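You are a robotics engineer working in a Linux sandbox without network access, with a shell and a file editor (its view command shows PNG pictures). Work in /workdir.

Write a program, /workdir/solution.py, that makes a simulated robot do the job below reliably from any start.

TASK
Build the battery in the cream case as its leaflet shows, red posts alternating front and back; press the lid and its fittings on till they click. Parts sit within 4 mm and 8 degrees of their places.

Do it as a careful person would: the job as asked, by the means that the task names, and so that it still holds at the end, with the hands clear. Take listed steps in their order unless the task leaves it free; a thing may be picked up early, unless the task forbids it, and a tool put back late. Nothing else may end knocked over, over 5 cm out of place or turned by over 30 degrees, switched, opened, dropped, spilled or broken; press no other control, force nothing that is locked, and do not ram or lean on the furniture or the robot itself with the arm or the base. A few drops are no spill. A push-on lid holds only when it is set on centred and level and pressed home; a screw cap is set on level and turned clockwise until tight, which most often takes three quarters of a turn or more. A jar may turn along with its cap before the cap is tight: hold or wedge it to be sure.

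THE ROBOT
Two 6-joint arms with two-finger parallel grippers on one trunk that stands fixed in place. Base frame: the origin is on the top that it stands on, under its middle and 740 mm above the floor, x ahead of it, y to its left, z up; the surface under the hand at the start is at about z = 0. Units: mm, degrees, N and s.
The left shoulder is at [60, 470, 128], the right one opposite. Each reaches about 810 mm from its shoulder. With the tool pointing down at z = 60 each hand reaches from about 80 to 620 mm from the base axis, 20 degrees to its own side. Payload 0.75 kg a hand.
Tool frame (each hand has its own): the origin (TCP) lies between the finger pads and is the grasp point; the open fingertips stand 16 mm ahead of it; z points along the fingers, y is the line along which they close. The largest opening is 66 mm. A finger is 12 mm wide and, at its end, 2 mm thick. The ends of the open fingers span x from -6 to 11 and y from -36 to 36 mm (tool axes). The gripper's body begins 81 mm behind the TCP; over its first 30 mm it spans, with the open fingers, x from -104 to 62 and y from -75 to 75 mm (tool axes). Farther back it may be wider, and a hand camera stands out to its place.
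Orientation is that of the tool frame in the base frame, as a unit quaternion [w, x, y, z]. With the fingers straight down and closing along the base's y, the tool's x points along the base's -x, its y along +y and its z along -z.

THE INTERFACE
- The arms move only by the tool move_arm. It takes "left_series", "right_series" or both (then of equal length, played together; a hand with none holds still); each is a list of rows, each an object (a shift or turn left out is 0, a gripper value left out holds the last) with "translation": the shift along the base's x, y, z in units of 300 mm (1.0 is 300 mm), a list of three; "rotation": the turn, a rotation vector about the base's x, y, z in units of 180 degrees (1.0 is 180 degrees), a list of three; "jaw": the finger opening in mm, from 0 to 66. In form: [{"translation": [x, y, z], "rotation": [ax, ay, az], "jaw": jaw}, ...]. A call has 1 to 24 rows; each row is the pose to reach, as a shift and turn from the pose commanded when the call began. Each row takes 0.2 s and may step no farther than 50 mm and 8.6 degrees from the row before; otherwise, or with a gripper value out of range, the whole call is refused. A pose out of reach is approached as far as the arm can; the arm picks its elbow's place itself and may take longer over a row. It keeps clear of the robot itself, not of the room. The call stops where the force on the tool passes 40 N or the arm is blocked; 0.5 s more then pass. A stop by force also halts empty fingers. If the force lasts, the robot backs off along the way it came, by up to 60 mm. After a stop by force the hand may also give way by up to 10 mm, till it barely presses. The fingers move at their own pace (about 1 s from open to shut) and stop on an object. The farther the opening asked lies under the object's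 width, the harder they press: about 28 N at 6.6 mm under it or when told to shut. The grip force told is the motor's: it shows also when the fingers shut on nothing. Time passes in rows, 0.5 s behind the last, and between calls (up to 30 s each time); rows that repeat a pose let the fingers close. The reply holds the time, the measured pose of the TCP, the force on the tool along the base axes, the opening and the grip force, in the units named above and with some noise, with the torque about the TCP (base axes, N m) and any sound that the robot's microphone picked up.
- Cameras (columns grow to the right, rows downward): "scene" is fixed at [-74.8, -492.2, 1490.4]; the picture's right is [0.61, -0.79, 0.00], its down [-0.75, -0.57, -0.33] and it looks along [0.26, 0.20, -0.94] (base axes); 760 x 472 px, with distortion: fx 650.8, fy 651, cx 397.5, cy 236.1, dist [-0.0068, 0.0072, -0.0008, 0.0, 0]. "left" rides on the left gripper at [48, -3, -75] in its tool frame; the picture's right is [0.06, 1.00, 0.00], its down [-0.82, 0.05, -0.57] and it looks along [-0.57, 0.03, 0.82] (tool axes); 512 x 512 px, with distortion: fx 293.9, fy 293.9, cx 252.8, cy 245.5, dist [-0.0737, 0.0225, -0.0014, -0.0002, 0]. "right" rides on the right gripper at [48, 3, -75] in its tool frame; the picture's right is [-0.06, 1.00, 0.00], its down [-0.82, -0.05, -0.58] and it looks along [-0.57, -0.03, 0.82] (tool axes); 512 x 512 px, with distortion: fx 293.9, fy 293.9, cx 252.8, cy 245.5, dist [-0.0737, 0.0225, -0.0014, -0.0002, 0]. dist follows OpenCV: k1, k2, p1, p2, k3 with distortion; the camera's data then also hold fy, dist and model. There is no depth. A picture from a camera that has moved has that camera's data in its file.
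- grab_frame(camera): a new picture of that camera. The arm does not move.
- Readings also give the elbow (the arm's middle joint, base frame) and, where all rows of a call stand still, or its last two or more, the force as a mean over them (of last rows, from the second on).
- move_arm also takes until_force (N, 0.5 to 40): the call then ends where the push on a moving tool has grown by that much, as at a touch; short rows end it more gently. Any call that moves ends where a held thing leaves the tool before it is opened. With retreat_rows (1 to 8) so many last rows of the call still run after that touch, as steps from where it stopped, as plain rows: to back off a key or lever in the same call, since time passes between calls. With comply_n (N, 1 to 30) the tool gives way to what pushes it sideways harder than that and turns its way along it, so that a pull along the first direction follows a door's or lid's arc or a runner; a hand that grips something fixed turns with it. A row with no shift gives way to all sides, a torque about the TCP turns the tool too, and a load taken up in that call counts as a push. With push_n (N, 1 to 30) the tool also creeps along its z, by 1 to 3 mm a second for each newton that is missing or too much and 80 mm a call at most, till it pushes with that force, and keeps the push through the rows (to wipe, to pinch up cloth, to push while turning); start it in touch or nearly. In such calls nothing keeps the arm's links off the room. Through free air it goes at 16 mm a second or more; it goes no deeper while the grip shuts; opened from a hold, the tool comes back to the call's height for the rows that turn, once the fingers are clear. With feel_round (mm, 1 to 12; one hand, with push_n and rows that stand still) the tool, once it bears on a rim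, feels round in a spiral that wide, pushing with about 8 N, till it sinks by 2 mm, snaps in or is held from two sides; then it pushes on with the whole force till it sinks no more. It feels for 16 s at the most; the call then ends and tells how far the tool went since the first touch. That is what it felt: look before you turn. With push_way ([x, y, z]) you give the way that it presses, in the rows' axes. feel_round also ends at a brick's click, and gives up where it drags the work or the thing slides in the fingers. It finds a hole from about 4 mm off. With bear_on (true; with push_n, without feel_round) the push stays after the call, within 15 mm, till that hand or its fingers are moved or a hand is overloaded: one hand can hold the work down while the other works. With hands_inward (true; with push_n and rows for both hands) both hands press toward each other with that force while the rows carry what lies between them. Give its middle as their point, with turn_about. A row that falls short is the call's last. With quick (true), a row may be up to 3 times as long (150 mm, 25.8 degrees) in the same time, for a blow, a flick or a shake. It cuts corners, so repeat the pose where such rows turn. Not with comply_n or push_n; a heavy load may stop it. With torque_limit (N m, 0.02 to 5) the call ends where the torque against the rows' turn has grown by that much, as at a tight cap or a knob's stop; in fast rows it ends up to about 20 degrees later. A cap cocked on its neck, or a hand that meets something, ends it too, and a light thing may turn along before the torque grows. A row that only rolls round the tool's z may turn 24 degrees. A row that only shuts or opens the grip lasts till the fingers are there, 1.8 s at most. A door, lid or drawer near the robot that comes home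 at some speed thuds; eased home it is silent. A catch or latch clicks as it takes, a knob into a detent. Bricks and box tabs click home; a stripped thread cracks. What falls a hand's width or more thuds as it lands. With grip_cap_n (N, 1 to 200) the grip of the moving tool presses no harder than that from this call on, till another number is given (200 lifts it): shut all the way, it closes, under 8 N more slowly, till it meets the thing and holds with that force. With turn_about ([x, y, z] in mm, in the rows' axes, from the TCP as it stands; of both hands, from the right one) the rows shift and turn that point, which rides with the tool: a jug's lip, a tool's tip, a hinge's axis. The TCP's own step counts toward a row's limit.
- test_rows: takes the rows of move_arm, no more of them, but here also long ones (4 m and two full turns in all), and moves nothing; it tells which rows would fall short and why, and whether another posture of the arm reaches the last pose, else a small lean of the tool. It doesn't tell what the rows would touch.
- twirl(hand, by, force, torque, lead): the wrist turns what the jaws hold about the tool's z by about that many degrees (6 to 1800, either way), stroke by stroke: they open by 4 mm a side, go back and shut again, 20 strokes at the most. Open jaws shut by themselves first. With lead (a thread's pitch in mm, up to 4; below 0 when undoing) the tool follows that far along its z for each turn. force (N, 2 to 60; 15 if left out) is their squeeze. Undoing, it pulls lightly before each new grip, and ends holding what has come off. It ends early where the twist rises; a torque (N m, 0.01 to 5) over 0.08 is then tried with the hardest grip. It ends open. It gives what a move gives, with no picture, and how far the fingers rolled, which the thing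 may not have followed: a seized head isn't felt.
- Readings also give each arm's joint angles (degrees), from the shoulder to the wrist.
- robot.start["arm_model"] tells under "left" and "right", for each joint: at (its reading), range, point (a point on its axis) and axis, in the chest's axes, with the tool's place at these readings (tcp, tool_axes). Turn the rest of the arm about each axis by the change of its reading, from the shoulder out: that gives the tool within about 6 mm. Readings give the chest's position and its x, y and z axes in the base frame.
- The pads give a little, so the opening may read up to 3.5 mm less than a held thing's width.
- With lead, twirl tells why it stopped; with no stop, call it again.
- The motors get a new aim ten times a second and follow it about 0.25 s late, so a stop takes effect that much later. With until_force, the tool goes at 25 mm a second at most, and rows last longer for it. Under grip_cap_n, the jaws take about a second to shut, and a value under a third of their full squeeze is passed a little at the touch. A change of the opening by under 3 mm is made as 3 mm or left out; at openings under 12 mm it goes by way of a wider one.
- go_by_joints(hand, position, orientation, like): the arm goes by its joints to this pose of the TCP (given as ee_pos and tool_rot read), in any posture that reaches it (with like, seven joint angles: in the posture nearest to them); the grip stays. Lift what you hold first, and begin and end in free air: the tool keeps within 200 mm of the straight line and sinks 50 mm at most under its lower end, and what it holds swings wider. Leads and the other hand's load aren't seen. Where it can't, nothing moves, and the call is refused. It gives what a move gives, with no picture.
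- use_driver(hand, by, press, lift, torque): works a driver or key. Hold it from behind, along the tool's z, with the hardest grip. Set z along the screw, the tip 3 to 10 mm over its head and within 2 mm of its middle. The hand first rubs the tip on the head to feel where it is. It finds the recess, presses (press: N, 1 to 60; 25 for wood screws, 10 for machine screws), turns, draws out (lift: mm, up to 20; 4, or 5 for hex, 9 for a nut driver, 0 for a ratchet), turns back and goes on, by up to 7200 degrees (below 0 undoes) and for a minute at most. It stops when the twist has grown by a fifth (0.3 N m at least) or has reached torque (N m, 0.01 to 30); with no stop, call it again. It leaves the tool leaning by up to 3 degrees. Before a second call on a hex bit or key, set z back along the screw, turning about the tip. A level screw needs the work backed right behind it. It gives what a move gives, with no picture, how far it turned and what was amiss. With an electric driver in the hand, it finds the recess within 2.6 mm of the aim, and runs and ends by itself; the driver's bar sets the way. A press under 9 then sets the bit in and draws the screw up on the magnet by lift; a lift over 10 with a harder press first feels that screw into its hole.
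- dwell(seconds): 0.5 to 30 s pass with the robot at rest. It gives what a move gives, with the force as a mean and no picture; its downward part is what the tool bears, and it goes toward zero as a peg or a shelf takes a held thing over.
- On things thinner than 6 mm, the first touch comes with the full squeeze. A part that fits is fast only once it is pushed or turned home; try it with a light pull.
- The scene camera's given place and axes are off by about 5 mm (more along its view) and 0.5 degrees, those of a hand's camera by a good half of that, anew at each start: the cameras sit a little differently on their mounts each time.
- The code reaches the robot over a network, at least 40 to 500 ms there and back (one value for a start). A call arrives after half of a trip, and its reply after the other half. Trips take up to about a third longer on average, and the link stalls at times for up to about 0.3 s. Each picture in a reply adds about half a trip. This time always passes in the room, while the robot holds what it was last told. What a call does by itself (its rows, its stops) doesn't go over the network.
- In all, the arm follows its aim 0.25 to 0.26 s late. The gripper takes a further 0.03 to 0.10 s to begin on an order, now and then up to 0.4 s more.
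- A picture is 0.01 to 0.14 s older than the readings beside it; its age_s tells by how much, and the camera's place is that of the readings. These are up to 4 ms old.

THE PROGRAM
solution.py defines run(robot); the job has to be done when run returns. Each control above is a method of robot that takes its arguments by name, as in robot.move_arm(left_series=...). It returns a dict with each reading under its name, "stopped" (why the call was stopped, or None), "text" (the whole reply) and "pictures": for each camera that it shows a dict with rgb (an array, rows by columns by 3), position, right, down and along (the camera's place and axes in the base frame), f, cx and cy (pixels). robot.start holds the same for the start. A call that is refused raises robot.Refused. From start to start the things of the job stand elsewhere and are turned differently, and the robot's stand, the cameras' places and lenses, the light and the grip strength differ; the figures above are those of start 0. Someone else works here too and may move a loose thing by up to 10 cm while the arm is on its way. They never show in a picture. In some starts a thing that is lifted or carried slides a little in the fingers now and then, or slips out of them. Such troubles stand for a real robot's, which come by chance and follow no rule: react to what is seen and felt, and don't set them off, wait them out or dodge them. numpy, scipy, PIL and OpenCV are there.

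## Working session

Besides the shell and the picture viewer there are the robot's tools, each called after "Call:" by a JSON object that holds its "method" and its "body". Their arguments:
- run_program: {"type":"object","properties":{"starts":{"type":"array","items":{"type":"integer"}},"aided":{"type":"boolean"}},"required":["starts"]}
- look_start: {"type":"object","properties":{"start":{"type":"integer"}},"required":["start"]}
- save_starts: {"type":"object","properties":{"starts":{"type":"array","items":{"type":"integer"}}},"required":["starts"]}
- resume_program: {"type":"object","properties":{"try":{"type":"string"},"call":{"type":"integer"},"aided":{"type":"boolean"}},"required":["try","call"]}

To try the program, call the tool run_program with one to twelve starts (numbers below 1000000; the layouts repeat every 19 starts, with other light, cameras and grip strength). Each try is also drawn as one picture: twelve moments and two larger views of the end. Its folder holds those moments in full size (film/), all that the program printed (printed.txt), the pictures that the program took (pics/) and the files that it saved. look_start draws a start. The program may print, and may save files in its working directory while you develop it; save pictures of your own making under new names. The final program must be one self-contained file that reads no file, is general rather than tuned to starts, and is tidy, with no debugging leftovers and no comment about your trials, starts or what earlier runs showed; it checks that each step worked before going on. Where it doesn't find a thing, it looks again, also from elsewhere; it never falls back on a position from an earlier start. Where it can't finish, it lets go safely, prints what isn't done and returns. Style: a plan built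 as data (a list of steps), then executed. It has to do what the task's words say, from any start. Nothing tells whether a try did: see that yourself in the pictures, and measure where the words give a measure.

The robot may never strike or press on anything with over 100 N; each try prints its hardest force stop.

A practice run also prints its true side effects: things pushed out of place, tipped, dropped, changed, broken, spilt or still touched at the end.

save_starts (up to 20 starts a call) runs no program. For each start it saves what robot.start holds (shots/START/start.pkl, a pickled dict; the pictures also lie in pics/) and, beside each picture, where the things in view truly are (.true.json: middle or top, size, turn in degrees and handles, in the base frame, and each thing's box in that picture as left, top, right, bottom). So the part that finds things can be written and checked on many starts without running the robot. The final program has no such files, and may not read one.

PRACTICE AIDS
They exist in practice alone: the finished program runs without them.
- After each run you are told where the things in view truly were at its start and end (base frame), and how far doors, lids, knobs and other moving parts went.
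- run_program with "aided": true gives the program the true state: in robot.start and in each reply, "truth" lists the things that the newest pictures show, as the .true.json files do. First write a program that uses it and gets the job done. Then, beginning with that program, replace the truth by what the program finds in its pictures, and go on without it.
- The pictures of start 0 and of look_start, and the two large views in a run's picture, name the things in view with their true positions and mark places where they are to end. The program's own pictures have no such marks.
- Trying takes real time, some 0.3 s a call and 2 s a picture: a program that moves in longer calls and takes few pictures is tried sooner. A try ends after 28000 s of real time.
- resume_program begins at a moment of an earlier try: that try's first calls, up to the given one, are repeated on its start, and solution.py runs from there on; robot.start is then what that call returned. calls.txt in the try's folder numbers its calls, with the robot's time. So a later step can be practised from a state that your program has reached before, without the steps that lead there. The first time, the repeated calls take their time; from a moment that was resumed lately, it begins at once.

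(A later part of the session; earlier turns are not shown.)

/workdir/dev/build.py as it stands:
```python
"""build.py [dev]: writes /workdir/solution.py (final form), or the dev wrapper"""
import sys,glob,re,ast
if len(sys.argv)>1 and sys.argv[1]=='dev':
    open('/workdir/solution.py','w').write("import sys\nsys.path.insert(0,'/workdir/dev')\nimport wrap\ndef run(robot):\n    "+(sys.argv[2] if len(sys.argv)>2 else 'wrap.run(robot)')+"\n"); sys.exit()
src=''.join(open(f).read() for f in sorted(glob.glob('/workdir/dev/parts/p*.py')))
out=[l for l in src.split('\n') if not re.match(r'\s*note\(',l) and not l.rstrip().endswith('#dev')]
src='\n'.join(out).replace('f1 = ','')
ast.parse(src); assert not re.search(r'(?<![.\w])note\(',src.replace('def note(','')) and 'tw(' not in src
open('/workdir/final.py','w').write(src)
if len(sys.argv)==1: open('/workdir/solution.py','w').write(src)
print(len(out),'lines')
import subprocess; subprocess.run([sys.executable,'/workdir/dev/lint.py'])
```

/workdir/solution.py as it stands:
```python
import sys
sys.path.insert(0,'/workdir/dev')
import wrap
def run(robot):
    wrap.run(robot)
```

```bash
cd /workdir/dev; cat parts/p9_job.py; cat wrap.py
```

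```text
# ---------------------------------------------------------------- the job

HOVER = 5.5


class Step:
    """One part to fit: its seat on the case or lid, how far it slides in, its play there, and how far above that
    it is lined up. One that clicks rests a little above its seat before, and has spots on its top to press."""

    def __init__(self, name, kind, on, seat, depth, play, rests=0., press_at=(), hover=HOVER):
        self.name, self.kind, self.on, self.seat = name, kind, on, seat
        self.depth, self.play, self.rests, self.press_at, self.hover = depth, play, rests, press_at, hover


PLAN = (
    [Step('pack in cell %d' % (i + 1), 'pack', 'case', place(CELL_X[i], 0, 5, 180 * (i % 2)), 87, 1.1) for i in (0, 2, 4, 1, 3, 5)]
    + [Step('link from cell %d to %d' % (i + 1, i + 2), 'link', 'case', place(CELL_X[i] + 14, POST_Y * (-1) ** i, 93), 16, 1.6)
       for i in (0, 2, 4, 1, 3)]
    + [Step('pillar on cell %d' % (i + 1), 'pillar', 'case', place(CELL_X[i], -POST_Y, 93), 16, 1.6) for i in (0, 5)]
    + [Step('lid', 'lid', 'case', place(0, 0, 88), 4, 1.1, 1.3, [(x, 5, 39) for x in (0, -56, 56)], hover=32),
       Step('charge eye', 'eye', 'lid', place(14, -26, 29), 8, 1., 5.7, [(0, 0, 20)])]
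    + [Step('vent strip at the %s end' % end, 'strip', 'lid', place(x, 9, 31), 8, 1., 1.5, [(x, 0, 20) for x in (0, -26, 26)])
       for end, x in (('+', -42), ('-', 42))]
    + [Step(kind, kind, 'lid', place(x, -POST_Y, 27), 20, 1.2, 3, [(0, 0, 23)]) for kind, x in (('red cap', -70), ('black cap', 70))]
)


class NoPlan(Trouble):
    """There is no way to go on with things as they are known."""


class Fitter(Scout):
    """Carries out the steps of the plan."""

    def __init__(self, bench):
        super().__init__(bench)
        self.clicked = []

    def see_base(self, base, view):
        """Finds the case or the lid anew in a picture that shows only a part of it. True where it was found."""
        others = self.bench.neighbours(base.T, [view], base)
        fit = refine([view], base.shape, base.T, spread((1.2, 1.2, .5), (.15, .15, .4)), others)
        if fit.count > 25 and fit.score < .62:
            wider = locate([view], base.shape, base.T, spread((5, 5, .5), (.15, .15, 2.5)), others, good=.65)
            fit = wider if wider.score > fit.score + .05 else fit
        note('  base %.2f %d' % (fit.score, fit.count), tw(inv(base.T) @ fit.T))
        if fit.count > 25 and fit.score > .45:
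            self.bench.put(self.bench.case, fit.T @ inv(base.seat) if base.on else fit.T)
            return fit.count > (30 if fit.score > .7 else 60)
        return False

    def fetch(self, step):
        """Takes a part for this step into the right hand, if need be after moving it or its neighbour to a better spot."""
        for _ in range(6):
            parts = sorted((part for part in self.bench.loose(step.kind) if not part.lost),
                           key=lambda part: len(part.tried) + np.linalg.norm(part.middle - SHOULDER['right']) / 500)
            if not parts:
                raise NoPlan('no %s is to be found' % step.kind)
            for part in parts:
                plan = self.plan_for_seat(part, step)
                if plan:
                    note('  direct', tw(part.T), round(plan.cost, 1), round(tilt_of(plan.hold)))
                    return self.pick(part, plan)
            planners = self.plan_relay, self.plan_turning, self.plan_tow, self.plan_push, self.plan_clearing
            remedy = next(filter(None, (planner(part, step) for planner in planners for part in parts)), None)
            if remedy is None:
                break
            remedy()
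        raise NoPlan('no %s can be gripped where it lies' % step.kind)

    def bring(self, arm, step, again):
        """Carries the held part over its seat. Where it hides all of what it goes on, or did not go in before,
        looks at both from beside the case."""
        base, part = self.bench.base(step), self.held
        seatings = self.seatings(arm, part, self.in_hand, arm.width, step)
        if not seatings:
            raise Trouble('the %s cannot be seated as it is held' % part.kind)
        seat = seatings[0][1]

        def above(aside=0):
            T = shifted(base.T @ place(y=aside) @ seat @ inv(self.in_hand), z=step.depth + 25)
            return self.raised(arm, T, self.travel_height(part.kind, self.in_hand))
        beside = [aside for aside in (115, -115) if np.isfinite(self.stance(arm, above(aside), arm.width, self.bench.obstacles(part)))]
        for aside in beside + [0] if again or step.kind == 'lid' else [0] + beside:
            self.travel(arm, above(aside))
            view = arm.look(2)
            self.see_held(arm, view, *(1.5, 2, 0) * bool(aside and again))
            if self.see_base(base, view):
                if aside:
                    self.travel(arm, above())
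                return seat
        self.bench.lose(self.bench.case)
        raise Trouble('the case is not where it was')

    def height(self, arm, step, seat):
        """How far the held part is above its seat."""
        return (inv(self.bench.base(step).T @ seat) @ arm.tool @ self.in_hand)[2, 3]

    def line_up(self, arm, step, seat, gap):
        """Brings the held part to that gap above the mouth of its seat, by what the camera shows of both."""
        base, kind = self.bench.base(step), KINDS[step.kind]
        for attempt in range(8):
            view = arm.look(2)
            f1 = self.see_held(arm, view)
            self.see_base(base, view)
            mouth = base.T @ shifted(seat, z=step.depth)
            note('  see %.2f' % f1.score, tw(inv(mouth) @ self.held.T))
            if arm.reply['right_wrist_force'][2] > 25:
                raise Trouble('something is in the way of the %s' % step.kind)
            if arm.correct(mouth @ inv(self.in_hand), self.in_hand[:3, 3], gap, step.play * (.55 + .06 * attempt),
                           5 if kind.round else .8 * abs(kind.points[:, :2]).max(), gap == step.hover):
                return

    def enter(self, arm, step, seat):
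        """Lines the held part up above its seat and lets it in. False where it lands on a rim."""
        if not arm.line(shifted(self.bench.base(step).T @ seat @ inv(self.in_hand), z=step.depth + step.hover + 1.5), 15):
            raise Trouble('something is in the way of the %s' % step.kind)
        for gap in sorted({step.hover, HOVER}, reverse=True):
            self.line_up(arm, step, seat, gap)
        for mm in (6.5 + min(self.height(arm, step, seat) - step.depth, 9), 4):
            arm.sink(self.in_hand[:3, 3], mm)
            self.check_held()
            note('  sunk %.1f' % (step.depth - self.height(arm, step, seat)), arm.reply['right_wrist_force'])
            if step.depth - self.height(arm, step, seat) > min(3.5, step.depth / 6):
                return True
        return False

    def lower(self, arm, step, seat):
        """Lets the part down into its seat. True where it got there, or as near as it does before it clicks."""
        base = self.bench.base(step)
        for slack in (2.2, 5.5):
            arm.line(shifted(base.T @ seat @ inv(self.in_hand), z=-2), 12, free=False)
            f1 = self.see_held(arm, arm.look(2), 1.5, 1.5)
            note('  lowered %.2f' % f1.score, tw(inv(base.T @ seat) @ self.held.T), arm.reply['right_wrist_force'], arm.reply['stopped'])
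            if self.height(arm, step, seat) < step.rests + slack:
                return True
        return False

    def insert(self, arm, step):
        """Brings the held part into its seat and presses it if it is to click; where it sticks, tries a little aside."""
        clicks = arm.clicks
        for attempt, aside in enumerate(((0, 0), (0, 0), (1, 0), (-1, 0), (0, 1), (0, -1))):
            seat = self.held.seat = self.bring(arm, step, attempt > 0)
            if self.enter(arm, step, shifted(seat, *np.multiply(aside, step.play))) and self.lower(arm, step, seat):
                if step.press_at and arm.clicks <= clicks:
                    arm.press(self.in_hand[:3, 3])
                if not step.press_at or self.height(arm, step, seat) < step.rests + 1.2:
                    return
            if step.press_at and arm.clicks > clicks:
                return
            self.rise(arm, step.depth + step.hover + 15)
        raise Trouble('the %s does not go in' % step.kind)

    def press_with_fingertips(self, arm, part, step):
        """Presses a fitting home from above with the shut fingers."""
        obstacles, clicks = self.bench.obstacles(part), arm.clicks
        for spot in step.press_at:
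            point = apply(part.T, spot)
            tools = [pose(R, point - R @ TIPS) for R in (pointing(yaw_of(part.T) + yaw, lean) for yaw in range(0, 360, 90) for lean in (0, 12, -12))]
            costs = [self.stance(arm, T, 0, obstacles) + (tilt_of(T) - 180) ** 2 / 400 + .1 * abs(arm.model.joints(T)[5] - arm.q[5]) for T in tools]
            if arm.clicks <= clicks and np.isfinite(min(costs)):
                T = tools[np.argmin(costs)]
                self.travel(arm, self.raised(arm, T, self.travel_height()), 0)
                arm.line(shifted(T, z=step.rests + 6), 15)
                arm.settle(shifted(T, z=step.rests + 6), TIPS)
                arm.line(shifted(T, z=step.rests - 1), 6, free=False)
                arm.press(TIPS)
                self.rise(arm)

    def inspect(self, arm, part, widely=False):
        """Looks, from here and if need be from elsewhere, where the case has got to, and how the part sits on it."""
        bench, kind, views = self.bench, KINDS[part.kind], []
        tools = [self.viewpoint(arm, apply(part.T, 2 * kind.middle), 215, pointing(yaw, lean)) for yaw in range(-180, 180, 30) for lean in (-15, 0, 15)]
        tools = sorted((T for T in tools if T is not None), key=lambda T: abs(arm.model.joints(T) - arm.q).max())
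        for view in self.looks(arm, tools[:1] + tools[5::6][:2]):
            views.append(view)
            found = self.see_base(bench.lid if bench.lid.on else bench.case, view)
            doubt = spread((1.2, 1.2, 1.5), (.7, .7, .01 if kind.round else 1.5))
            fit = locate(views, part.shape, part.T, doubt * (1 + 3 * widely), bench.neighbours(part.T, views, part), searches=2 * widely)
            note('  inspect %.2f %d' % (fit.score, fit.count), tw(inv(part.T) @ fit.T))
            if found and fit.score > .42:
                break
        if not views:
            raise Trouble('the %s cannot be looked at' % part.kind)
        return fit

    def fit(self, step):
        """Fits one part, and checks it by eye and, if it is to click, by ear."""
        bench, arm, base = self.bench, self.bench.right, self.bench.base(step)
        self.fetch(step)
        part, clicks, doubt = self.held, arm.clicks, None
        part.seat = None
        try:
            self.insert(arm, step)
            self.release(arm, min(arm.width + 9, 62))
        except Slipped as error:
            if part.seat is None or np.hypot(*(part.T - base.T @ part.seat)[:2, 3]) > 10:
                raise
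            doubt = error
            self.rise(arm)
        part.on = base
        bench.put(base, base.T)
        try:
            seen = self.inspect(arm, part).score > (.36 if doubt else .26)
            if step.press_at and arm.clicks <= clicks and (seen or not doubt):
                self.press_with_fingertips(arm, part, step)
                fit = self.inspect(arm, part, arm.clicks <= clicks)
                seen, part.T = fit.score > .4, fit.T if arm.clicks <= clicks else part.T
        except (Trouble, arm.robot.Refused):
            seen = not doubt
        if not (arm.clicks > clicks if step.press_at else seen):
            part.on, part.lost = None, not seen
            raise doubt or Trouble('the %s does not sit home' % step.kind)
        self.clicked += [(part, step)] * bool(step.press_at)

    def secure(self):
        """Where a catch was heard to let go again, presses each fitting once more. True where all are home."""
        arm = self.bench.right
        for part, step in self.clicked:
            if arm.clicks + self.bench.left.clicks < len(self.clicked):
                self.press_with_fingertips(arm, part, step)
        return arm.clicks + self.bench.left.clicks >= len(self.clicked)

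    def recover(self, afresh):
        """Frees the hands and finds what has gone astray; afresh, it looks over the whole bench."""
        if self.held:
            self.put_back()
        for arm in (self.bench.right, self.bench.left):
            self.rise(arm)
        if afresh:
            self.look_round()
        self.find_lost()

    def carry_out(self, step):
        troubles = []
        while len(troubles) < 10 and sum(isinstance(trouble, NoPlan) for trouble in troubles) < 2:
            try:
                if troubles:
                    self.recover(isinstance(troubles[-1], NoPlan))
                return self.fit(step)
            except (Trouble, self.bench.right.robot.Refused) as error:
                troubles.append(error)
                note('TROUBLE', step.name, error)
        raise Trouble(troubles[-1])

    def clear_hands(self):
        for action in [self.put_back] * bool(self.held) + [lambda: self.park(self.bench.right), lambda: self.park(self.bench.left)]:
            try:
                action()
            except (Trouble, self.bench.right.robot.Refused) as error:
                print('While clearing the hands:', error)


def run(robot):
    fitter, steps = Fitter(Bench(robot, [step.kind for step in PLAN])), list(PLAN)
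    try:
        fitter.prepare()
        fitter.find_lost()
        while steps:
            fitter.carry_out(steps[0])
            steps.pop(0)
        print('The battery is built.' if fitter.secure() else 'Not done: a fitting has come loose again.')
    except (Trouble, robot.Refused) as error:
        print('Stopped: %s. Not done: %s.' % (error, ', '.join(step.name for step in steps) or 'pressing a loose fitting home'))
    fitter.clear_hands()
"""dev wrapper: records, checkpoints"""
import lab,pickle,time,traceback,os,numpy as np
from lab import Rec,note,tw
def instrument():
    S={}
    import signal
    def boom(*a): raise Exception('cpu guard')
    try: signal.signal(signal.SIGPROF,boom); signal.setitimer(signal.ITIMER_PROF,1200)
    except Exception as e: note('no timer',e)
    look=lab.Arm.look; vf=open('views.pkl','wb')
    def look2(self,margin=4):
        v=look(self,margin); F=S.get('F')
        parts=[(p.kind,p.T,p.lost,p.on is not None,p is F.held) for p in F.bench.parts] if F else []
        if F and F.held: parts=[(k,F.plan.arm.tool@F.in_hand if h else T,l,o,h) for k,T,l,o,h in parts]
        pickle.dump((Rec.now.n,self.hand,v.T,self.model.eye,self.width,margin,parts),vf); vf.flush(); return v
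    lab.Arm.look=look2
    init=lab.Fitter.__init__
    def init2(self,b): init(self,b); S['F']=self
    lab.Fitter.__init__=init2
    co=lab.Fitter.carry_out
    def co2(self,step,*a,**k):
        i=lab.PLAN.index(step); S['F']=self
        pickle.dump((Rec.now.n,self),open('ck%02d.pkl'%i,'wb'))
        note('STEP',i,step.name,'cpu %.0f'%time.process_time()); return co(self,step,*a,**k)
    lab.Fitter.carry_out=co2
    return S
def run(robot):
    rb=Rec(robot); S=instrument()
    try: lab.run(rb)
    except Exception: note(traceback.format_exc()); print(traceback.format_exc()[-600:])
    note('END cpu %.0f'%time.process_time())
    if 'F' in S: pickle.dump((rb.n,S['F']),open('ckend.pkl','wb'))
    robot.grab_frame(camera='scene')
def resume(robot,run,i,last=99):
    rb=Rec(robot); S=instrument(); n,F=pickle.load(open('/workdir/runs/%s/ck%02d.pkl'%(run,i),'rb')); rb.n=n; S['F']=F
    F.bench.left.robot=F.bench.right.robot=rb
    F.bench.__dict__.setdefault("strays",[])
    try:
        for step in lab.PLAN[i:last+1]: F.carry_out(step)
    except Exception: note(traceback.format_exc()); print(traceback.format_exc()[-600:])
    note('END cpu %.0f'%time.process_time()); pickle.dump((rb.n,F),open('ckend.pkl','wb')); robot.grab_frame(camera='scene')
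def drops(robot,kinds=('link','pillar','eye','strip','red cap','black cap','lid')):
    """lets go of each kind once, on purpose, to practise the recovery"""
    todo=list(kinds)+['pillar','strip','pack']; rng=np.random.default_rng(int(abs(robot.start['right_ee_pos'][0])*10))
    rise=lab.Hands.rise; pick=lab.Hands.pick; S={'on':False}
    def pick2(self,part,plan):
        S['on']=part.kind in todo and lab.tilt_of(part.T)<10 and len(part.tried)==0
        try: return pick(self,part,plan)
        finally: S['on']=False
    def rise2(self,arm,straight=35):
        if S['on'] and self.held:
            S['on']=False; todo.remove(self.held.kind); h=rng.uniform(45,130); note('DROP',self.held.kind,round(h))
            up=lab.shifted(arm.tool,z=35); arm.follow(arm.straight(arm.tool,up,15)+arm.straight(up,self.raised(arm,up,up[2,3]+h-35)))
            w=arm.width; arm.follow(arm.straight(arm.tool,self.raised(arm,lab.shifted(arm.tool,*rng.uniform(-25,25,2)),arm.tool[2,3]+70),20),66); arm.jaws(0); self.check_held()
        return rise(self,arm,straight)
    co=lab.Fitter.carry_out
    def co2(self,step):
        try: return co(self,step)
        except lab.Trouble as e:
            note('TROUBLE GAVE UP',step.name,e)
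            if step.kind in ('pack','lid'): raise
            if self.held: self.put_back()
            P=self.bench.loose(step.kind); self.bench.parts.remove(max(P,key=lambda p:(p.lost,len(p.tried))))
    lab.Hands.pick=pick2; lab.Hands.rise=rise2; lab.Fitter.carry_out=co2; Rec.calls=3000; Rec.wall=6000
    run(robot)
def probe(robot,run,i,fn):
    rb=Rec(robot); S=instrument(); n,F=pickle.load(open('/workdir/runs/%s/ck%02d.pkl'%(run,i),'rb')); rb.n=n; S['F']=F
    F.bench.left.robot=F.bench.right.robot=rb
    try: fn(F)
    except Exception: note(traceback.format_exc()); print(traceback.format_exc()[-600:])
    note('END'); robot.grab_frame(camera='scene')
```

```bash
cd /workdir/dev; python3 build.py dev
df -h /workdir | tail -1; du -sh ../runs
```

```text
/dev/vda        252G   18G   64G  22% /
17G	../runs
```

Call:
{"method": "run_program", "body": {"starts": [42,61,80,63,43,45,47,48,50,52,54,56], "aided": true}}

```text
start 42: the program ran to its end; ended at 1374 s after 1035 calls; force stops 0; side effects: none; picture: runs/040_start42/film.png
truly, at the start (base frame, mm): empty battery case middle [241.0, -109.0, 46.0], turned 93.0 degrees; plate pack middle [240.0, 232.0, 52.0], turned -95.0 degrees; plate pack middle [180.0, 176.0, 56.0], turned 114.0 degrees; plate pack middle [464.0, 109.0, 52.0], turned -5.0 degrees; plate pack middle [509.0, 209.0, 52.0], turned 59.0 degrees; plate pack middle [154.0, 29.0, 52.0], turned -44.0 degrees; plate pack middle [371.0, 60.0, 60.0], turned -90.0 degrees; cell link middle [125.0, -64.0, 5.0], turned 79.0 degrees; cell link middle [393.0, -543.0, 5.0], turned 119.0 degrees; cell link middle [333.0, -497.0, 5.0], turned -27.0 degrees; cell link middle [64.0, -345.0, 5.0], turned 42.0 degrees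; terminal pillar middle [185.0, -369.0, 20.0], turned -127.0 degrees; terminal pillar middle [116.0, -360.0, 20.0], turned 177.0 degrees; blue battery lid middle [393.0, -108.0, 20.0], turned -63.0 degrees; yellow vent strip middle [318.0, -258.0, 10.0], turned 175.0 degrees; yellow vent strip middle [402.0, -349.0, 10.0], turned 52.0 degrees
truly, at the end (base frame, mm): empty battery case middle [253.0, -152.0, 46.0], turned 93.0 degrees; cell link middle [273.0, -122.0, 98.0], turned 93.0 degrees; blue battery lid middle [253.0, -152.0, 108.0], turned 93.0 degrees; yellow vent strip middle [246.0, -194.0, 129.0], turned 93.0 degrees; yellow vent strip middle [242.0, -110.0, 129.0], turned -88.0 degrees; green charge eye middle [278.0, -137.0, 127.0], turned -169.0 degrees; red post cap middle [278.0, -221.0, 127.0], turned -120.0 degrees; black post cap middle [271.0, -81.0, 127.0], turned 102.0 degrees; refilled battery middle [298.0, 480.0, 58.0], turned -90.0 degrees; red terminal boot middle [343.0, 350.0, 15.0], turned -90.0 degrees; brass thumb nut middle [284.0, 350.0, 6.0], turned -90.0 degrees; terminal spacer middle [230.0, 350.0, 5.0], turned -90.0 degrees; black terminal boot middle [343.0, 294.0, 15.0], turned -90.0 degrees; brass thumb nut middle [284.0, 294.0, 6.0], turned -90.0 degrees; white vent filter middle [403.0, 322.0, 9.0], turned -90.0 degrees; terminal spacer middle [230.0, 294.0, 5.0], turned -90.0 degrees
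The battery is built.

start 61: the program ran to its end; ended at 1351 s after 791 calls; force stops 0; side effects: none; picture: runs/040_start61/film.png
truly, at the start (base frame, mm): empty battery case middle [241.0, -109.0, 46.0], turned 93.0 degrees; plate pack middle [240.0, 232.0, 52.0], turned -95.0 degrees; plate pack middle [180.0, 176.0, 56.0], turned 114.0 degrees; plate pack middle [464.0, 109.0, 52.0], turned -5.0 degrees; plate pack middle [509.0, 209.0, 52.0], turned 59.0 degrees; plate pack middle [154.0, 29.0, 52.0], turned -44.0 degrees; plate pack middle [371.0, 60.0, 60.0], turned -90.0 degrees; cell link middle [125.0, -64.0, 5.0], turned 79.0 degrees; cell link middle [87.0, -160.0, 5.0], turned 63.0 degrees; cell link middle [393.0, -543.0, 5.0], turned 119.0 degrees; cell link middle [333.0, -497.0, 5.0], turned -27.0 degrees; cell link middle [64.0, -345.0, 5.0], turned 42.0 degrees; terminal pillar middle [185.0, -369.0, 20.0], turned -127.0 degrees; terminal pillar middle [116.0, -360.0, 20.0], turned 177.0 degrees; blue battery lid middle [393.0, -108.0, 20.0], turned -63.0 degrees; yellow vent strip middle [318.0, -258.0, 10.0], turned 175.0 degrees
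truly, at the end (base frame, mm): empty battery case middle [241.0, -109.0, 46.0], turned 93.0 degrees; plate pack middle [241.0, -94.0, 57.0], turned -87.0 degrees; plate pack middle [238.0, -67.0, 57.0], turned 93.0 degrees; plate pack middle [243.0, -151.0, 57.0], turned -87.0 degrees; plate pack middle [237.0, -38.0, 57.0], turned -87.0 degrees; plate pack middle [246.0, -178.0, 57.0], turned 93.0 degrees; plate pack middle [242.0, -123.0, 57.0], turned 93.0 degrees; cell link middle [265.0, -135.0, 98.0], turned 93.0 degrees; cell link middle [222.0, -166.0, 98.0], turned -87.0 degrees; cell link middle [220.0, -110.0, 98.0], turned -87.0 degrees; cell link middle [216.0, -54.0, 98.0], turned 94.0 degrees; cell link middle [262.0, -80.0, 98.0], turned 93.0 degrees; terminal pillar middle [268.0, -175.0, 113.0], turned 115.0 degrees; terminal pillar middle [116.0, -360.0, 20.0], turned 177.0 degrees; blue battery lid middle [393.0, -108.0, 20.0], turned -63.0 degrees; yellow vent strip middle [318.0, -258.0, 10.0], turned 175.0 degrees
Stopped: no pillar can be gripped where it lies. Not done: pillar on cell 6, lid, charge eye, vent strip at the + end, vent strip at the - end, red cap, black cap.

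start 80: the program ran to its end; ended at 1578 s after 1034 calls; force stops 0; side effects: none; picture: runs/040_start80/film.png
truly, at the start (base frame, mm): empty battery case middle [241.0, -109.0, 46.0], turned 93.0 degrees; plate pack middle [240.0, 232.0, 52.0], turned -95.0 degrees; plate pack middle [180.0, 176.0, 56.0], turned 114.0 degrees; plate pack middle [464.0, 109.0, 52.0], turned -5.0 degrees; plate pack middle [509.0, 209.0, 52.0], turned 59.0 degrees; plate pack middle [154.0, 29.0, 52.0], turned -44.0 degrees; plate pack middle [371.0, 60.0, 60.0], turned -90.0 degrees; cell link middle [125.0, -64.0, 5.0], turned 79.0 degrees; cell link middle [87.0, -160.0, 5.0], turned 63.0 degrees; cell link middle [393.0, -543.0, 5.0], turned 119.0 degrees; cell link middle [333.0, -497.0, 5.0], turned -27.0 degrees; cell link middle [64.0, -345.0, 5.0], turned 42.0 degrees; terminal pillar middle [185.0, -369.0, 20.0], turned -127.0 degrees; terminal pillar middle [116.0, -360.0, 20.0], turned 177.0 degrees; blue battery lid middle [393.0, -108.0, 20.0], turned -63.0 degrees; yellow vent strip middle [318.0, -258.0, 10.0], turned 175.0 degrees
truly, at the end (base frame, mm): empty battery case middle [242.0, -108.0, 46.0], turned 93.0 degrees; plate pack middle [238.0, -38.0, 57.0], turned -87.0 degrees; cell link middle [216.0, -53.0, 98.0], turned 93.0 degrees; cell link middle [263.0, -79.0, 98.0], turned 93.0 degrees; blue battery lid middle [242.0, -108.0, 108.0], turned 93.0 degrees; yellow vent strip middle [235.0, -150.0, 129.0], turned 93.0 degrees; yellow vent strip middle [231.0, -66.0, 129.0], turned -87.0 degrees; green charge eye middle [267.0, -93.0, 128.0], turned 41.0 degrees; red post cap middle [268.0, -177.0, 127.0],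 turned -119.0 degrees; black post cap middle [261.0, -37.0, 127.0], turned 74.0 degrees; refilled battery middle [298.0, 480.0, 58.0], turned -90.0 degrees; red terminal boot middle [343.0, 350.0, 15.0], turned -90.0 degrees; brass thumb nut middle [284.0, 350.0, 6.0], turned -90.0 degrees; terminal spacer middle [230.0, 350.0, 5.0], turned -90.0 degrees; black terminal boot middle [343.0, 294.0, 15.0], turned -90.0 degrees; brass thumb nut middle [284.0, 294.0, 6.0], turned -90.0 degrees
The battery is built.

start 63: the program ran to its end; ended at 1546 s after 1001 calls; force stops 0; side effects: none; picture: runs/040_start63/film.png
truly, at the start (base frame, mm): empty battery case middle [262.0, -135.0, 46.0], turned -92.0 degrees; plate pack middle [459.0, 145.0, 52.0], turned 10.0 degrees; plate pack middle [167.0, 89.0, 52.0], turned -35.0 degrees; plate pack middle [140.0, -181.0, 52.0], turned -164.0 degrees; plate pack middle [161.0, 242.0, 52.0], turned 59.0 degrees; plate pack middle [480.0, 51.0, 52.0], turned -162.0 degrees; plate pack middle [241.0, 13.0, 52.0], turned 97.0 degrees; cell link middle [385.0, -261.0, 5.0], turned 160.0 degrees; cell link middle [352.0, -324.0, 5.0], turned 16.0 degrees; cell link middle [58.0, -191.0, 5.0], turned -30.0 degrees; cell link middle [206.0, -532.0, 5.0], turned -11.0 degrees; terminal pillar middle [228.0, -285.0, 20.0], turned 47.0 degrees; terminal pillar middle [185.0, -471.0, 20.0], turned -9.0 degrees; blue battery lid middle [460.0, -119.0, 20.0], turned -93.0 degrees; yellow vent strip middle [142.0, -60.0, 10.0], turned -21.0 degrees; yellow vent strip middle [379.0, -465.0, 10.0], turned -100.0 degrees
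truly, at the end (base frame, mm): empty battery case middle [263.0, -134.0, 46.0], turned -92.0 degrees; blue battery lid middle [263.0, -134.0, 108.0], turned -92.0 degrees; yellow vent strip middle [270.0, -176.0, 129.0], turned -93.0 degrees; yellow vent strip middle [273.0, -92.0, 129.0], turned -92.0 degrees; green charge eye middle [236.0, -147.0, 127.0], turned -51.0 degrees; red post cap middle [244.0, -63.0, 127.0], turned -132.0 degrees; black post cap middle [238.0, -203.0, 127.0], turned -105.0 degrees; refilled battery middle [298.0, 480.0, 58.0], turned -90.0 degrees; brass thumb nut middle [284.0, 350.0, 6.0], turned -90.0 degrees; black terminal boot middle [343.0, 294.0, 15.0], turned -90.0 degrees; terminal spacer middle [230.0, 350.0, 5.0], turned -90.0 degrees; brass thumb nut middle [284.0, 294.0, 6.0], turned -90.0 degrees; terminal spacer middle [230.0, 294.0, 5.0], turned -90.0 degrees; leaflet middle [582.0, 480.0, 133.0], turned -90.0 degrees; long valve cover middle [398.0, 630.0, 7.0], turned -90.0 degrees; drying board middle [318.0, 122.0, 10.0], turned -90.0 degrees
The battery is built.

start 43: the program ran to its end; ended at 1159 s after 952 calls; force stops 0; side effects: none; picture: runs/040_start43/film.png
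truly, at the start (base frame, mm): empty battery case middle [211.0, -153.0, 46.0], turned 172.0 degrees; plate pack middle [178.0, 197.0, 56.0], turned 92.0 degrees; plate pack middle [265.0, 122.0, 60.0], turned -90.0 degrees; plate pack middle [481.0, 125.0, 52.0], turned 150.0 degrees; plate pack middle [165.0, 119.0, 52.0], turned -152.0 degrees; plate pack middle [90.0, -47.0, 52.0], turned 4.0 degrees; plate pack middle [283.0, -24.0, 52.0], turned -159.0 degrees; cell link middle [418.0, -360.0, 5.0], turned 108.0 degrees; cell link middle [292.0, -323.0, 5.0], turned -134.0 degrees; cell link middle [121.0, -301.0, 5.0], turned 47.0 degrees; cell link middle [202.0, -302.0, 5.0], turned -174.0 degrees; cell link middle [181.0, -363.0, 5.0], turned 75.0 degrees; terminal pillar middle [362.0, -350.0, 20.0], turned 138.0 degrees; terminal pillar middle [415.0, -275.0, 20.0], turned 83.0 degrees; blue battery lid middle [382.0, -99.0, 20.0], turned -93.0 degrees; yellow vent strip middle [480.0, -258.0, 10.0], turned -89.0 degrees
truly, at the end (base frame, mm): empty battery case middle [211.0, -152.0, 46.0], turned 172.0 degrees; plate pack middle [197.0, -150.0, 57.0], turned -8.0 degrees; plate pack middle [252.0, -159.0, 57.0], turned -8.0 degrees; plate pack middle [142.0, -143.0, 57.0], turned -8.0 degrees; plate pack middle [170.0, -146.0, 57.0], turned 172.0 degrees; plate pack middle [280.0, -162.0, 57.0], turned 172.0 degrees; plate pack middle [224.0, -154.0, 57.0], turned 172.0 degrees; blue battery lid middle [211.0, -152.0, 108.0], turned 172.0 degrees; yellow vent strip middle [168.0, -155.0, 129.0], turned 172.0 degrees; yellow vent strip middle [251.0, -167.0, 129.0], turned -8.0 degrees; green charge eye middle [201.0, -125.0, 127.0], turned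 -177.0 degrees; red post cap middle [284.0, -141.0, 127.0], turned -144.0 degrees; black post cap middle [145.0, -121.0, 127.0], turned -56.0 degrees; refilled battery middle [298.0, 480.0, 58.0], turned -90.0 degrees; red terminal boot middle [343.0, 350.0, 15.0], turned -90.0 degrees; brass thumb nut middle [284.0, 350.0, 6.0], turned -90.0 degrees
The battery is built.

start 45: the program ran to its end; ended at 1170 s after 866 calls; force stops 0; side effects: none; picture: runs/040_start45/film.png
truly, at the start (base frame, mm): empty battery case middle [273.0, -110.0, 46.0], turned -90.0 degrees; plate pack middle [140.0, -15.0, 52.0], turned 67.0 degrees; plate pack middle [98.0, 78.0, 52.0], turned -103.0 degrees; plate pack middle [188.0, -236.0, 52.0], turned -109.0 degrees; plate pack middle [458.0, 180.0, 52.0], turned 26.0 degrees; plate pack middle [123.0, 247.0, 52.0], turned 125.0 degrees; plate pack middle [355.0, -111.0, 52.0], turned 175.0 degrees; cell link middle [25.0, -336.0, 5.0], turned 40.0 degrees; cell link middle [133.0, -81.0, 5.0], turned -150.0 degrees; cell link middle [487.0, -331.0, 5.0], turned 123.0 degrees; cell link middle [397.0, -423.0, 5.0], turned 168.0 degrees; cell link middle [345.0, -371.0, 5.0], turned -133.0 degrees; terminal pillar middle [306.0, -438.0, 20.0], turned -120.0 degrees; terminal pillar middle [293.0, -280.0, 20.0], turned -165.0 degrees; blue battery lid middle [447.0, -106.0, 20.0], turned -89.0 degrees; yellow vent strip middle [189.0, -119.0, 10.0], turned 101.0 degrees
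truly, at the end (base frame, mm): empty battery case middle [274.0, -109.0, 46.0], turned -90.0 degrees; terminal pillar middle [251.0, -39.0, 113.0], turned 120.0 degrees; terminal pillar middle [252.0, -179.0, 113.0], turned -15.0 degrees; blue battery lid middle [274.0, -109.0, 108.0], turned -90.0 degrees; yellow vent strip middle [283.0, -67.0, 129.0], turned -90.0 degrees; yellow vent strip middle [585.0, -291.0, 10.0], turned 180.0 degrees; green charge eye middle [248.0, -123.0, 127.0], turned 33.0 degrees; red post cap middle [237.0, -394.0, 12.0], turned -153.0 degrees; black post cap middle [378.0, -482.0, 12.0], turned -180.0 degrees; refilled battery middle [298.0, 480.0, 58.0], turned -90.0 degrees; red terminal boot middle [343.0, 350.0, 15.0], turned -90.0 degrees; brass thumb nut middle [284.0, 350.0, 6.0], turned -90.0 degrees; black terminal boot middle [343.0, 294.0, 15.0], turned -90.0 degrees; terminal spacer middle [230.0, 350.0, 5.0], turned -90.0 degrees; brass thumb nut middle [284.0, 294.0, 6.0], turned -90.0 degrees; white vent filter middle [403.0, 322.0, 9.0], turned -90.0 degrees
Stopped: no strip can be gripped where it lies. Not done: vent strip at the - end, red cap, black cap.

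start 47: the program ran to its end; ended at 1071 s after 822 calls; force stops 0; side effects: none; picture: runs/040_start47/film.png
truly, at the start (base frame, mm): empty battery case middle [273.0, -110.0, 46.0], turned -90.0 degrees; plate pack middle [106.0, 186.0, 52.0], turned -139.0 degrees; plate pack middle [181.0, 112.0, 56.0], turned 102.0 degrees; plate pack middle [232.0, 242.0, 52.0], turned -80.0 degrees; plate pack middle [396.0, 249.0, 56.0], turned -179.0 degrees; plate pack middle [453.0, 170.0, 52.0], turned -174.0 degrees; plate pack middle [175.0, -56.0, 52.0], turned -47.0 degrees; cell link middle [371.0, -309.0, 5.0], turned -118.0 degrees; cell link middle [259.0, -420.0, 5.0], turned -89.0 degrees; cell link middle [449.0, -393.0, 5.0], turned 8.0 degrees; cell link middle [175.0, -405.0, 5.0], turned 32.0 degrees; cell link middle [231.0, -516.0, 5.0], turned 41.0 degrees; terminal pillar middle [449.0, -327.0, 20.0], turned 87.0 degrees; terminal pillar middle [200.0, -351.0, 20.0], turned 155.0 degrees; blue battery lid middle [411.0, -115.0, 20.0], turned 85.0 degrees; yellow vent strip middle [283.0, -267.0, 10.0], turned -136.0 degrees
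truly, at the end (base frame, mm): empty battery case middle [274.0, -109.0, 46.0], turned -90.0 degrees; plate pack middle [275.0, -151.0, 57.0], turned -90.0 degrees; plate pack middle [275.0, -94.0, 57.0], turned -90.0 degrees; plate pack middle [274.0, -67.0, 57.0], turned 90.0 degrees; plate pack middle [275.0, -179.0, 57.0], turned 90.0 degrees; plate pack middle [275.0, -122.0, 57.0], turned 90.0 degrees; plate pack middle [273.0, -39.0, 57.0], turned -90.0 degrees; cell link middle [253.0, -80.0, 98.0], turned 90.0 degrees; cell link middle [296.0, -165.0, 98.0], turned -90.0 degrees; cell link middle [253.0, -136.0, 98.0], turned -89.0 degrees; cell link middle [296.0, -53.0, 98.0], turned -88.0 degrees; cell link middle [296.0, -107.0, 98.0], turned -89.0 degrees; terminal pillar middle [253.0, -178.0, 113.0], turned 148.0 degrees; terminal pillar middle [251.0, -38.0, 113.0], turned -23.0 degrees; blue battery lid middle [274.0, -109.0, 108.0], turned -89.0 degrees; yellow vent strip middle [284.0, -151.0, 129.0], turned 90.0 degrees
The battery is built.

start 48: the program ran to its end; ended at 1460 s after 958 calls; force stops 0; side effects: none; picture: runs/040_start48/film.png
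truly, at the start (base frame, mm): empty battery case middle [273.0, -110.0, 46.0], turned -90.0 degrees; plate pack middle [164.0, 249.0, 52.0], turned -96.0 degrees; plate pack middle [113.0, 180.0, 52.0], turned -159.0 degrees; plate pack middle [118.0, -257.0, 52.0], turned 111.0 degrees; plate pack middle [423.0, 256.0, 52.0], turned 107.0 degrees; plate pack middle [168.0, -53.0, 52.0], turned -93.0 degrees; plate pack middle [520.0, 169.0, 52.0], turned -108.0 degrees; cell link middle [213.0, -239.0, 5.0], turned -17.0 degrees; cell link middle [336.0, -402.0, 5.0], turned -152.0 degrees; cell link middle [475.0, -392.0, 5.0], turned 168.0 degrees; cell link middle [251.0, -301.0, 5.0], turned -158.0 degrees; cell link middle [351.0, -136.0, 5.0], turned -151.0 degrees; terminal pillar middle [403.0, -384.0, 20.0], turned 82.0 degrees; terminal pillar middle [155.0, -195.0, 20.0], turned -65.0 degrees; blue battery lid middle [439.0, -96.0, 20.0], turned -92.0 degrees; yellow vent strip middle [431.0, -290.0, 10.0], turned 87.0 degrees
truly, at the end (base frame, mm): empty battery case middle [276.0, -108.0, 46.0], turned -90.0 degrees; plate pack middle [275.0, -123.0, 57.0], turned 90.0 degrees; plate pack middle [276.0, -149.0, 57.0], turned -90.0 degrees; plate pack middle [276.0, -37.0, 57.0], turned -90.0 degrees; plate pack middle [277.0, -178.0, 57.0], turned 90.0 degrees; plate pack middle [276.0, -94.0, 57.0], turned -90.0 degrees; plate pack middle [276.0, -67.0, 57.0], turned 90.0 degrees; cell link middle [298.0, -109.0, 98.0], turned 89.0 degrees; cell link middle [299.0, -163.0, 98.0], turned -90.0 degrees; cell link middle [254.0, -80.0, 98.0], turned -90.0 degrees; cell link middle [298.0, -52.0, 98.0], turned -90.0 degrees; terminal pillar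 middle [254.0, -179.0, 113.0], turned -40.0 degrees; terminal pillar middle [255.0, -37.0, 113.0], turned 53.0 degrees; blue battery lid middle [276.0, -108.0, 108.0], turned -90.0 degrees; yellow vent strip middle [285.0, -150.0, 129.0], turned -90.0 degrees; yellow vent strip middle [285.0, -66.0, 129.0], turned 90.0 degrees
The battery is built.

start 50: the program ran to its end; ended at 1381 s after 991 calls; force stops 0; side effects: none; picture: runs/040_start50/film.png
truly, at the start (base frame, mm): empty battery case middle [263.0, -86.0, 46.0], turned -87.0 degrees; plate pack middle [130.0, 113.0, 52.0], turned -44.0 degrees; plate pack middle [265.0, 122.0, 60.0], turned -90.0 degrees; plate pack middle [146.0, 230.0, 52.0], turned -101.0 degrees; plate pack middle [482.0, 209.0, 52.0], turned -17.0 degrees; plate pack middle [472.0, 97.0, 52.0], turned 159.0 degrees; plate pack middle [139.0, -34.0, 52.0], turned -8.0 degrees; cell link middle [111.0, -217.0, 5.0], turned -113.0 degrees; cell link middle [243.0, -244.0, 5.0], turned -122.0 degrees; cell link middle [388.0, -340.0, 5.0], turned -61.0 degrees; cell link middle [349.0, -220.0, 5.0], turned -174.0 degrees; cell link middle [251.0, -382.0, 5.0], turned -113.0 degrees; terminal pillar middle [162.0, -241.0, 20.0], turned -125.0 degrees; terminal pillar middle [469.0, -376.0, 20.0], turned 151.0 degrees; blue battery lid middle [444.0, -205.0, 20.0], turned 83.0 degrees; yellow vent strip middle [117.0, -329.0, 10.0], turned 11.0 degrees
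truly, at the end (base frame, mm): empty battery case middle [267.0, -82.0, 46.0], turned -86.0 degrees; plate pack middle [266.0, -68.0, 57.0], turned -86.0 degrees; plate pack middle [270.0, -124.0, 57.0], turned -86.0 degrees; plate pack middle [268.0, -96.0, 57.0], turned 94.0 degrees; plate pack middle [272.0, -152.0, 57.0], turned 94.0 degrees; plate pack middle [265.0, -41.0, 57.0], turned 94.0 degrees; plate pack middle [263.0, -12.0, 57.0], turned -86.0 degrees; cell link middle [288.0, -80.0, 98.0], turned 94.0 degrees; cell link middle [292.0, -137.0, 98.0], turned 93.0 degrees; cell link middle [243.0, -56.0, 98.0], turned 94.0 degrees; cell link middle [286.0, -25.0, 98.0], turned 94.0 degrees; terminal pillar middle [240.0, -13.0, 113.0], turned 88.0 degrees; terminal pillar middle [250.0, -153.0, 113.0], turned -56.0 degrees; blue battery lid middle [267.0, -82.0, 108.0], turned -86.0 degrees; yellow vent strip middle [278.0, -124.0, 129.0], turned -86.0 degrees; yellow vent strip middle [273.0, -40.0, 129.0], turned -86.0 degrees
The battery is built.

start 52: the program ran to its end; ended at 1510 s after 936 calls; force stops 1, the hardest at 40 N; side effects: none; picture: runs/040_start52/film.png
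truly, at the start (base frame, mm): empty battery case middle [257.0, -99.0, 46.0], turned -93.0 degrees; plate pack middle [282.0, 201.0, 60.0], turned -88.0 degrees; plate pack middle [172.0, 82.0, 52.0], turned 95.0 degrees; plate pack middle [101.0, -72.0, 52.0], turned 121.0 degrees; plate pack middle [159.0, 272.0, 52.0], turned 175.0 degrees; plate pack middle [124.0, 172.0, 52.0], turned 166.0 degrees; plate pack middle [434.0, 11.0, 52.0], turned -86.0 degrees; cell link middle [363.0, -438.0, 5.0], turned -72.0 degrees; cell link middle [439.0, -251.0, 5.0], turned -56.0 degrees; cell link middle [248.0, -454.0, 5.0], turned -48.0 degrees; cell link middle [455.0, -393.0, 5.0], turned -134.0 degrees; cell link middle [370.0, -286.0, 5.0], turned -88.0 degrees; terminal pillar middle [352.0, -104.0, 20.0], turned -125.0 degrees; terminal pillar middle [221.0, -393.0, 20.0], turned -169.0 degrees; blue battery lid middle [433.0, -110.0, 20.0], turned -90.0 degrees; yellow vent strip middle [106.0, -174.0, 10.0], turned 163.0 degrees
truly, at the end (base frame, mm): empty battery case middle [257.0, -99.0, 46.0], turned -93.0 degrees; plate pack middle [258.0, -85.0, 57.0], turned -93.0 degrees; plate pack middle [262.0, -29.0, 57.0], turned -93.0 degrees; plate pack middle [254.0, -169.0, 57.0], turned 87.0 degrees; plate pack middle [258.0, -58.0, 57.0], turned 87.0 degrees; blue battery lid middle [257.0, -99.0, 108.0], turned -93.0 degrees; yellow vent strip middle [264.0, -142.0, 129.0], turned -93.0 degrees; yellow vent strip middle [268.0, -58.0, 129.0], turned -93.0 degrees; green charge eye middle [230.0, -112.0, 127.0], turned -21.0 degrees; red post cap middle [239.0, -28.0, 127.0], turned 40.0 degrees; black post cap middle [231.0, -168.0, 127.0],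 turned -93.0 degrees; refilled battery middle [298.0, 480.0, 58.0], turned -90.0 degrees; red terminal boot middle [343.0, 350.0, 15.0], turned -90.0 degrees; brass thumb nut middle [284.0, 350.0, 6.0], turned -90.0 degrees; terminal spacer middle [230.0, 350.0, 5.0], turned -90.0 degrees; black terminal boot middle [343.0, 294.0, 15.0], turned -90.0 degrees
The battery is built.

start 54: the program ran to its end; ended at 1247 s after 865 calls; force stops 0; side effects: none; picture: runs/040_start54/film.png
truly, at the start (base frame, mm): empty battery case middle [267.0, -149.0, 46.0], turned -88.0 degrees; plate pack middle [202.0, 203.0, 56.0], turned 25.0 degrees; plate pack middle [133.0, 62.0, 56.0], turned 108.0 degrees; plate pack middle [121.0, -183.0, 52.0], turned 126.0 degrees; plate pack middle [46.0, 174.0, 52.0], turned 37.0 degrees; plate pack middle [45.0, -97.0, 52.0], turned -72.0 degrees; plate pack middle [518.0, 114.0, 52.0], turned 106.0 degrees; cell link middle [237.0, -480.0, 5.0], turned -13.0 degrees; cell link middle [538.0, -456.0, 5.0], turned 30.0 degrees; cell link middle [188.0, -346.0, 5.0], turned 15.0 degrees; cell link middle [85.0, -22.0, 5.0], turned -90.0 degrees; cell link middle [272.0, -303.0, 5.0], turned -82.0 degrees; terminal pillar middle [243.0, -542.0, 20.0], turned 115.0 degrees; terminal pillar middle [292.0, -416.0, 20.0], turned -115.0 degrees; blue battery lid middle [395.0, -218.0, 20.0], turned -104.0 degrees; yellow vent strip middle [369.0, -358.0, 10.0], turned -11.0 degrees
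truly, at the end (base frame, mm): empty battery case middle [267.0, -148.0, 46.0], turned -89.0 degrees; plate pack middle [267.0, -105.0, 57.0], turned 91.0 degrees; plate pack middle [267.0, -134.0, 57.0], turned -88.0 degrees; cell link middle [291.0, -147.0, 98.0], turned -88.0 degrees; cell link middle [245.0, -121.0, 98.0], turned -89.0 degrees; cell link middle [288.0, -91.0, 98.0], turned 91.0 degrees; cell link middle [246.0, -176.0, 98.0], turned -89.0 degrees; blue battery lid middle [267.0, -148.0, 108.0], turned -88.0 degrees; yellow vent strip middle [277.0, -190.0, 129.0], turned -89.0 degrees; yellow vent strip middle [275.0, -106.0, 129.0], turned -89.0 degrees; green charge eye middle [242.0, -163.0, 127.0], turned -30.0 degrees; red post cap middle [243.0, -79.0, 127.0], turned -19.0 degrees; black post cap middle [247.0, -219.0, 127.0], turned -81.0 degrees; refilled battery middle [248.0, 430.0, 58.0], turned -90.0 degrees; red terminal boot middle [293.0, 300.0, 15.0], turned -90.0 degrees; brass thumb nut middle [234.0, 300.0, 6.0], turned -90.0 degrees
The battery is built.

start 56: the program ran to its end; ended at 1233 s after 921 calls; force stops 0; side effects: none; picture: runs/040_start56/film.png
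truly, at the start (base frame, mm): empty battery case middle [312.0, -118.0, 46.0], turned -94.0 degrees; plate pack middle [124.0, -45.0, 52.0], turned 77.0 degrees; plate pack middle [349.0, 241.0, 52.0], turned -107.0 degrees; plate pack middle [146.0, 73.0, 52.0], turned -100.0 degrees; plate pack middle [451.0, 236.0, 52.0], turned 10.0 degrees; plate pack middle [167.0, 224.0, 52.0], turned 145.0 degrees; plate pack middle [469.0, 125.0, 52.0], turned -26.0 degrees; cell link middle [537.0, -396.0, 5.0], turned 32.0 degrees; cell link middle [42.0, -307.0, 5.0], turned -72.0 degrees; cell link middle [397.0, -415.0, 5.0], turned 22.0 degrees; cell link middle [309.0, -268.0, 5.0], turned 87.0 degrees; cell link middle [138.0, -116.0, 5.0], turned -46.0 degrees; terminal pillar middle [190.0, -265.0, 20.0], turned -156.0 degrees; terminal pillar middle [418.0, -347.0, 20.0], turned -179.0 degrees; blue battery lid middle [422.0, -92.0, 20.0], turned -89.0 degrees; yellow vent strip middle [419.0, -272.0, 10.0], turned 33.0 degrees
truly, at the end (base frame, mm): empty battery case middle [312.0, -117.0, 46.0], turned -94.0 degrees; plate pack middle [312.0, -103.0, 57.0], turned -94.0 degrees; plate pack middle [317.0, -47.0, 57.0], turned -94.0 degrees; plate pack middle [307.0, -187.0, 57.0], turned 85.0 degrees; plate pack middle [315.0, -76.0, 57.0], turned 86.0 degrees; cell link middle [291.0, -88.0, 98.0], turned 86.0 degrees; blue battery lid middle [312.0, -117.0, 108.0], turned -94.0 degrees; yellow vent strip middle [318.0, -160.0, 129.0], turned -95.0 degrees; yellow vent strip middle [324.0, -76.0, 129.0], turned -94.0 degrees; green charge eye middle [285.0, -129.0, 127.0], turned -145.0 degrees; red post cap middle [295.0, -46.0, 127.0], turned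 71.0 degrees; black post cap middle [285.0, -185.0, 127.0], turned 69.0 degrees; refilled battery middle [298.0, 480.0, 58.0], turned -90.0 degrees; red terminal boot middle [343.0, 350.0, 15.0], turned -90.0 degrees; brass thumb nut middle [284.0, 350.0, 6.0], turned -90.0 degrees; terminal spacer middle [230.0, 350.0, 5.0], turned -90.0 degrees
The battery is built.
```

```bash
cd /workdir/dev; timeout 200 python3 m4.py 040 2>&1 | cut -c1-170 | head -120
```

```text
== 040_start42 176 cpu {'snap': 6} relays 7 push 1 sunk 19 lowered 20
    613  850 TROUBLE link from cell 4 to 5 no link can be gripped where it lies
== 040_start43 106 cpu {'snap': 6} relays 4 push 0 sunk 27 lowered 19
    529  689 TROUBLE link from cell 2 to 3 the link slipped out of the fingers
   stop 528 in row 7 (right hand): the held thing left the tool; the commanded  [293, -323, 133] [31, -12, 0, 121, 2, 72, -15]
== 040_start45 126 cpu {'snap': 3} relays 7 push 0 sunk 16 lowered 16
    737 1010 TROUBLE vent strip at the + end the strip has fallen over
    740 1019 TROUBLE vent strip at the + end the strip has fallen over
    746 1039 TROUBLE vent strip at the + end the strip has fallen over
    783 1086 TROUBLE vent strip at the - end no strip can be gripped where it lies
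    863 1160 TROUBLE vent strip at the - end no strip can be gripped where it lies
== 040_start47 90 cpu {'snap': 6} relays 4 push 0 sunk 20 lowered 20
== 040_start48 104 cpu {'snap': 6} relays 5 push 0 sunk 22 lowered 19
== 040_start50 112 cpu {'snap': 6} relays 6 push 0 sunk 24 lowered 19
== 040_start52 107 cpu {'snap': 6} relays 4 push 0 sunk 23 lowered 19
   stop 844 in row 3 (right hand): the force on the tool passed its limit at 40 [261, -144, 146] [56, 6, 0, 98, 5, 76, 153]
== 040_start54 92 cpu {'snap': 6} relays 5 push 0 sunk 21 lowered 19
== 040_start56 110 cpu {'snap': 6} relays 4 push 0 sunk 20 lowered 19
== 040_start61 252 cpu {} relays 7 push 1 sunk 13 lowered 12
    447  789 TROUBLE link from cell 1 to 2 the link is not where it was
    714 1195 TROUBLE pillar on cell 6 no pillar can be gripped where it lies
    788 1315 TROUBLE pillar on cell 6 no pillar can be gripped where it lies
== 040_start63 163 cpu {'snap': 6} relays 5 push 2 sunk 20 lowered 20
    414  668 TROUBLE pack in cell 6 the pack cannot be seated as it is held
    426  688 TROUBLE pack in cell 6 the pack is not where it was
    510  814 TROUBLE link from cell 3 to 4 the link is not where it was
    692 1090 TROUBLE pillar on cell 1 the pillar slipped out of the fingers
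   stop 422 in row 1 (right hand): the held thing left the tool; the commanded  [134, 78, 111] [80, 28, 0, 75, 7, 58, 137]
   stop 691 in row 6 (right hand): the held thing left the tool; the commanded  [223, -476, 111] [1, -18, 0, 134, -3, 84, 3]
== 040_start80 161 cpu {'snap': 6} relays 8 push 1 sunk 19 lowered 20
    625  991 TROUBLE link from cell 4 to 5 no link can be gripped where it lies
```

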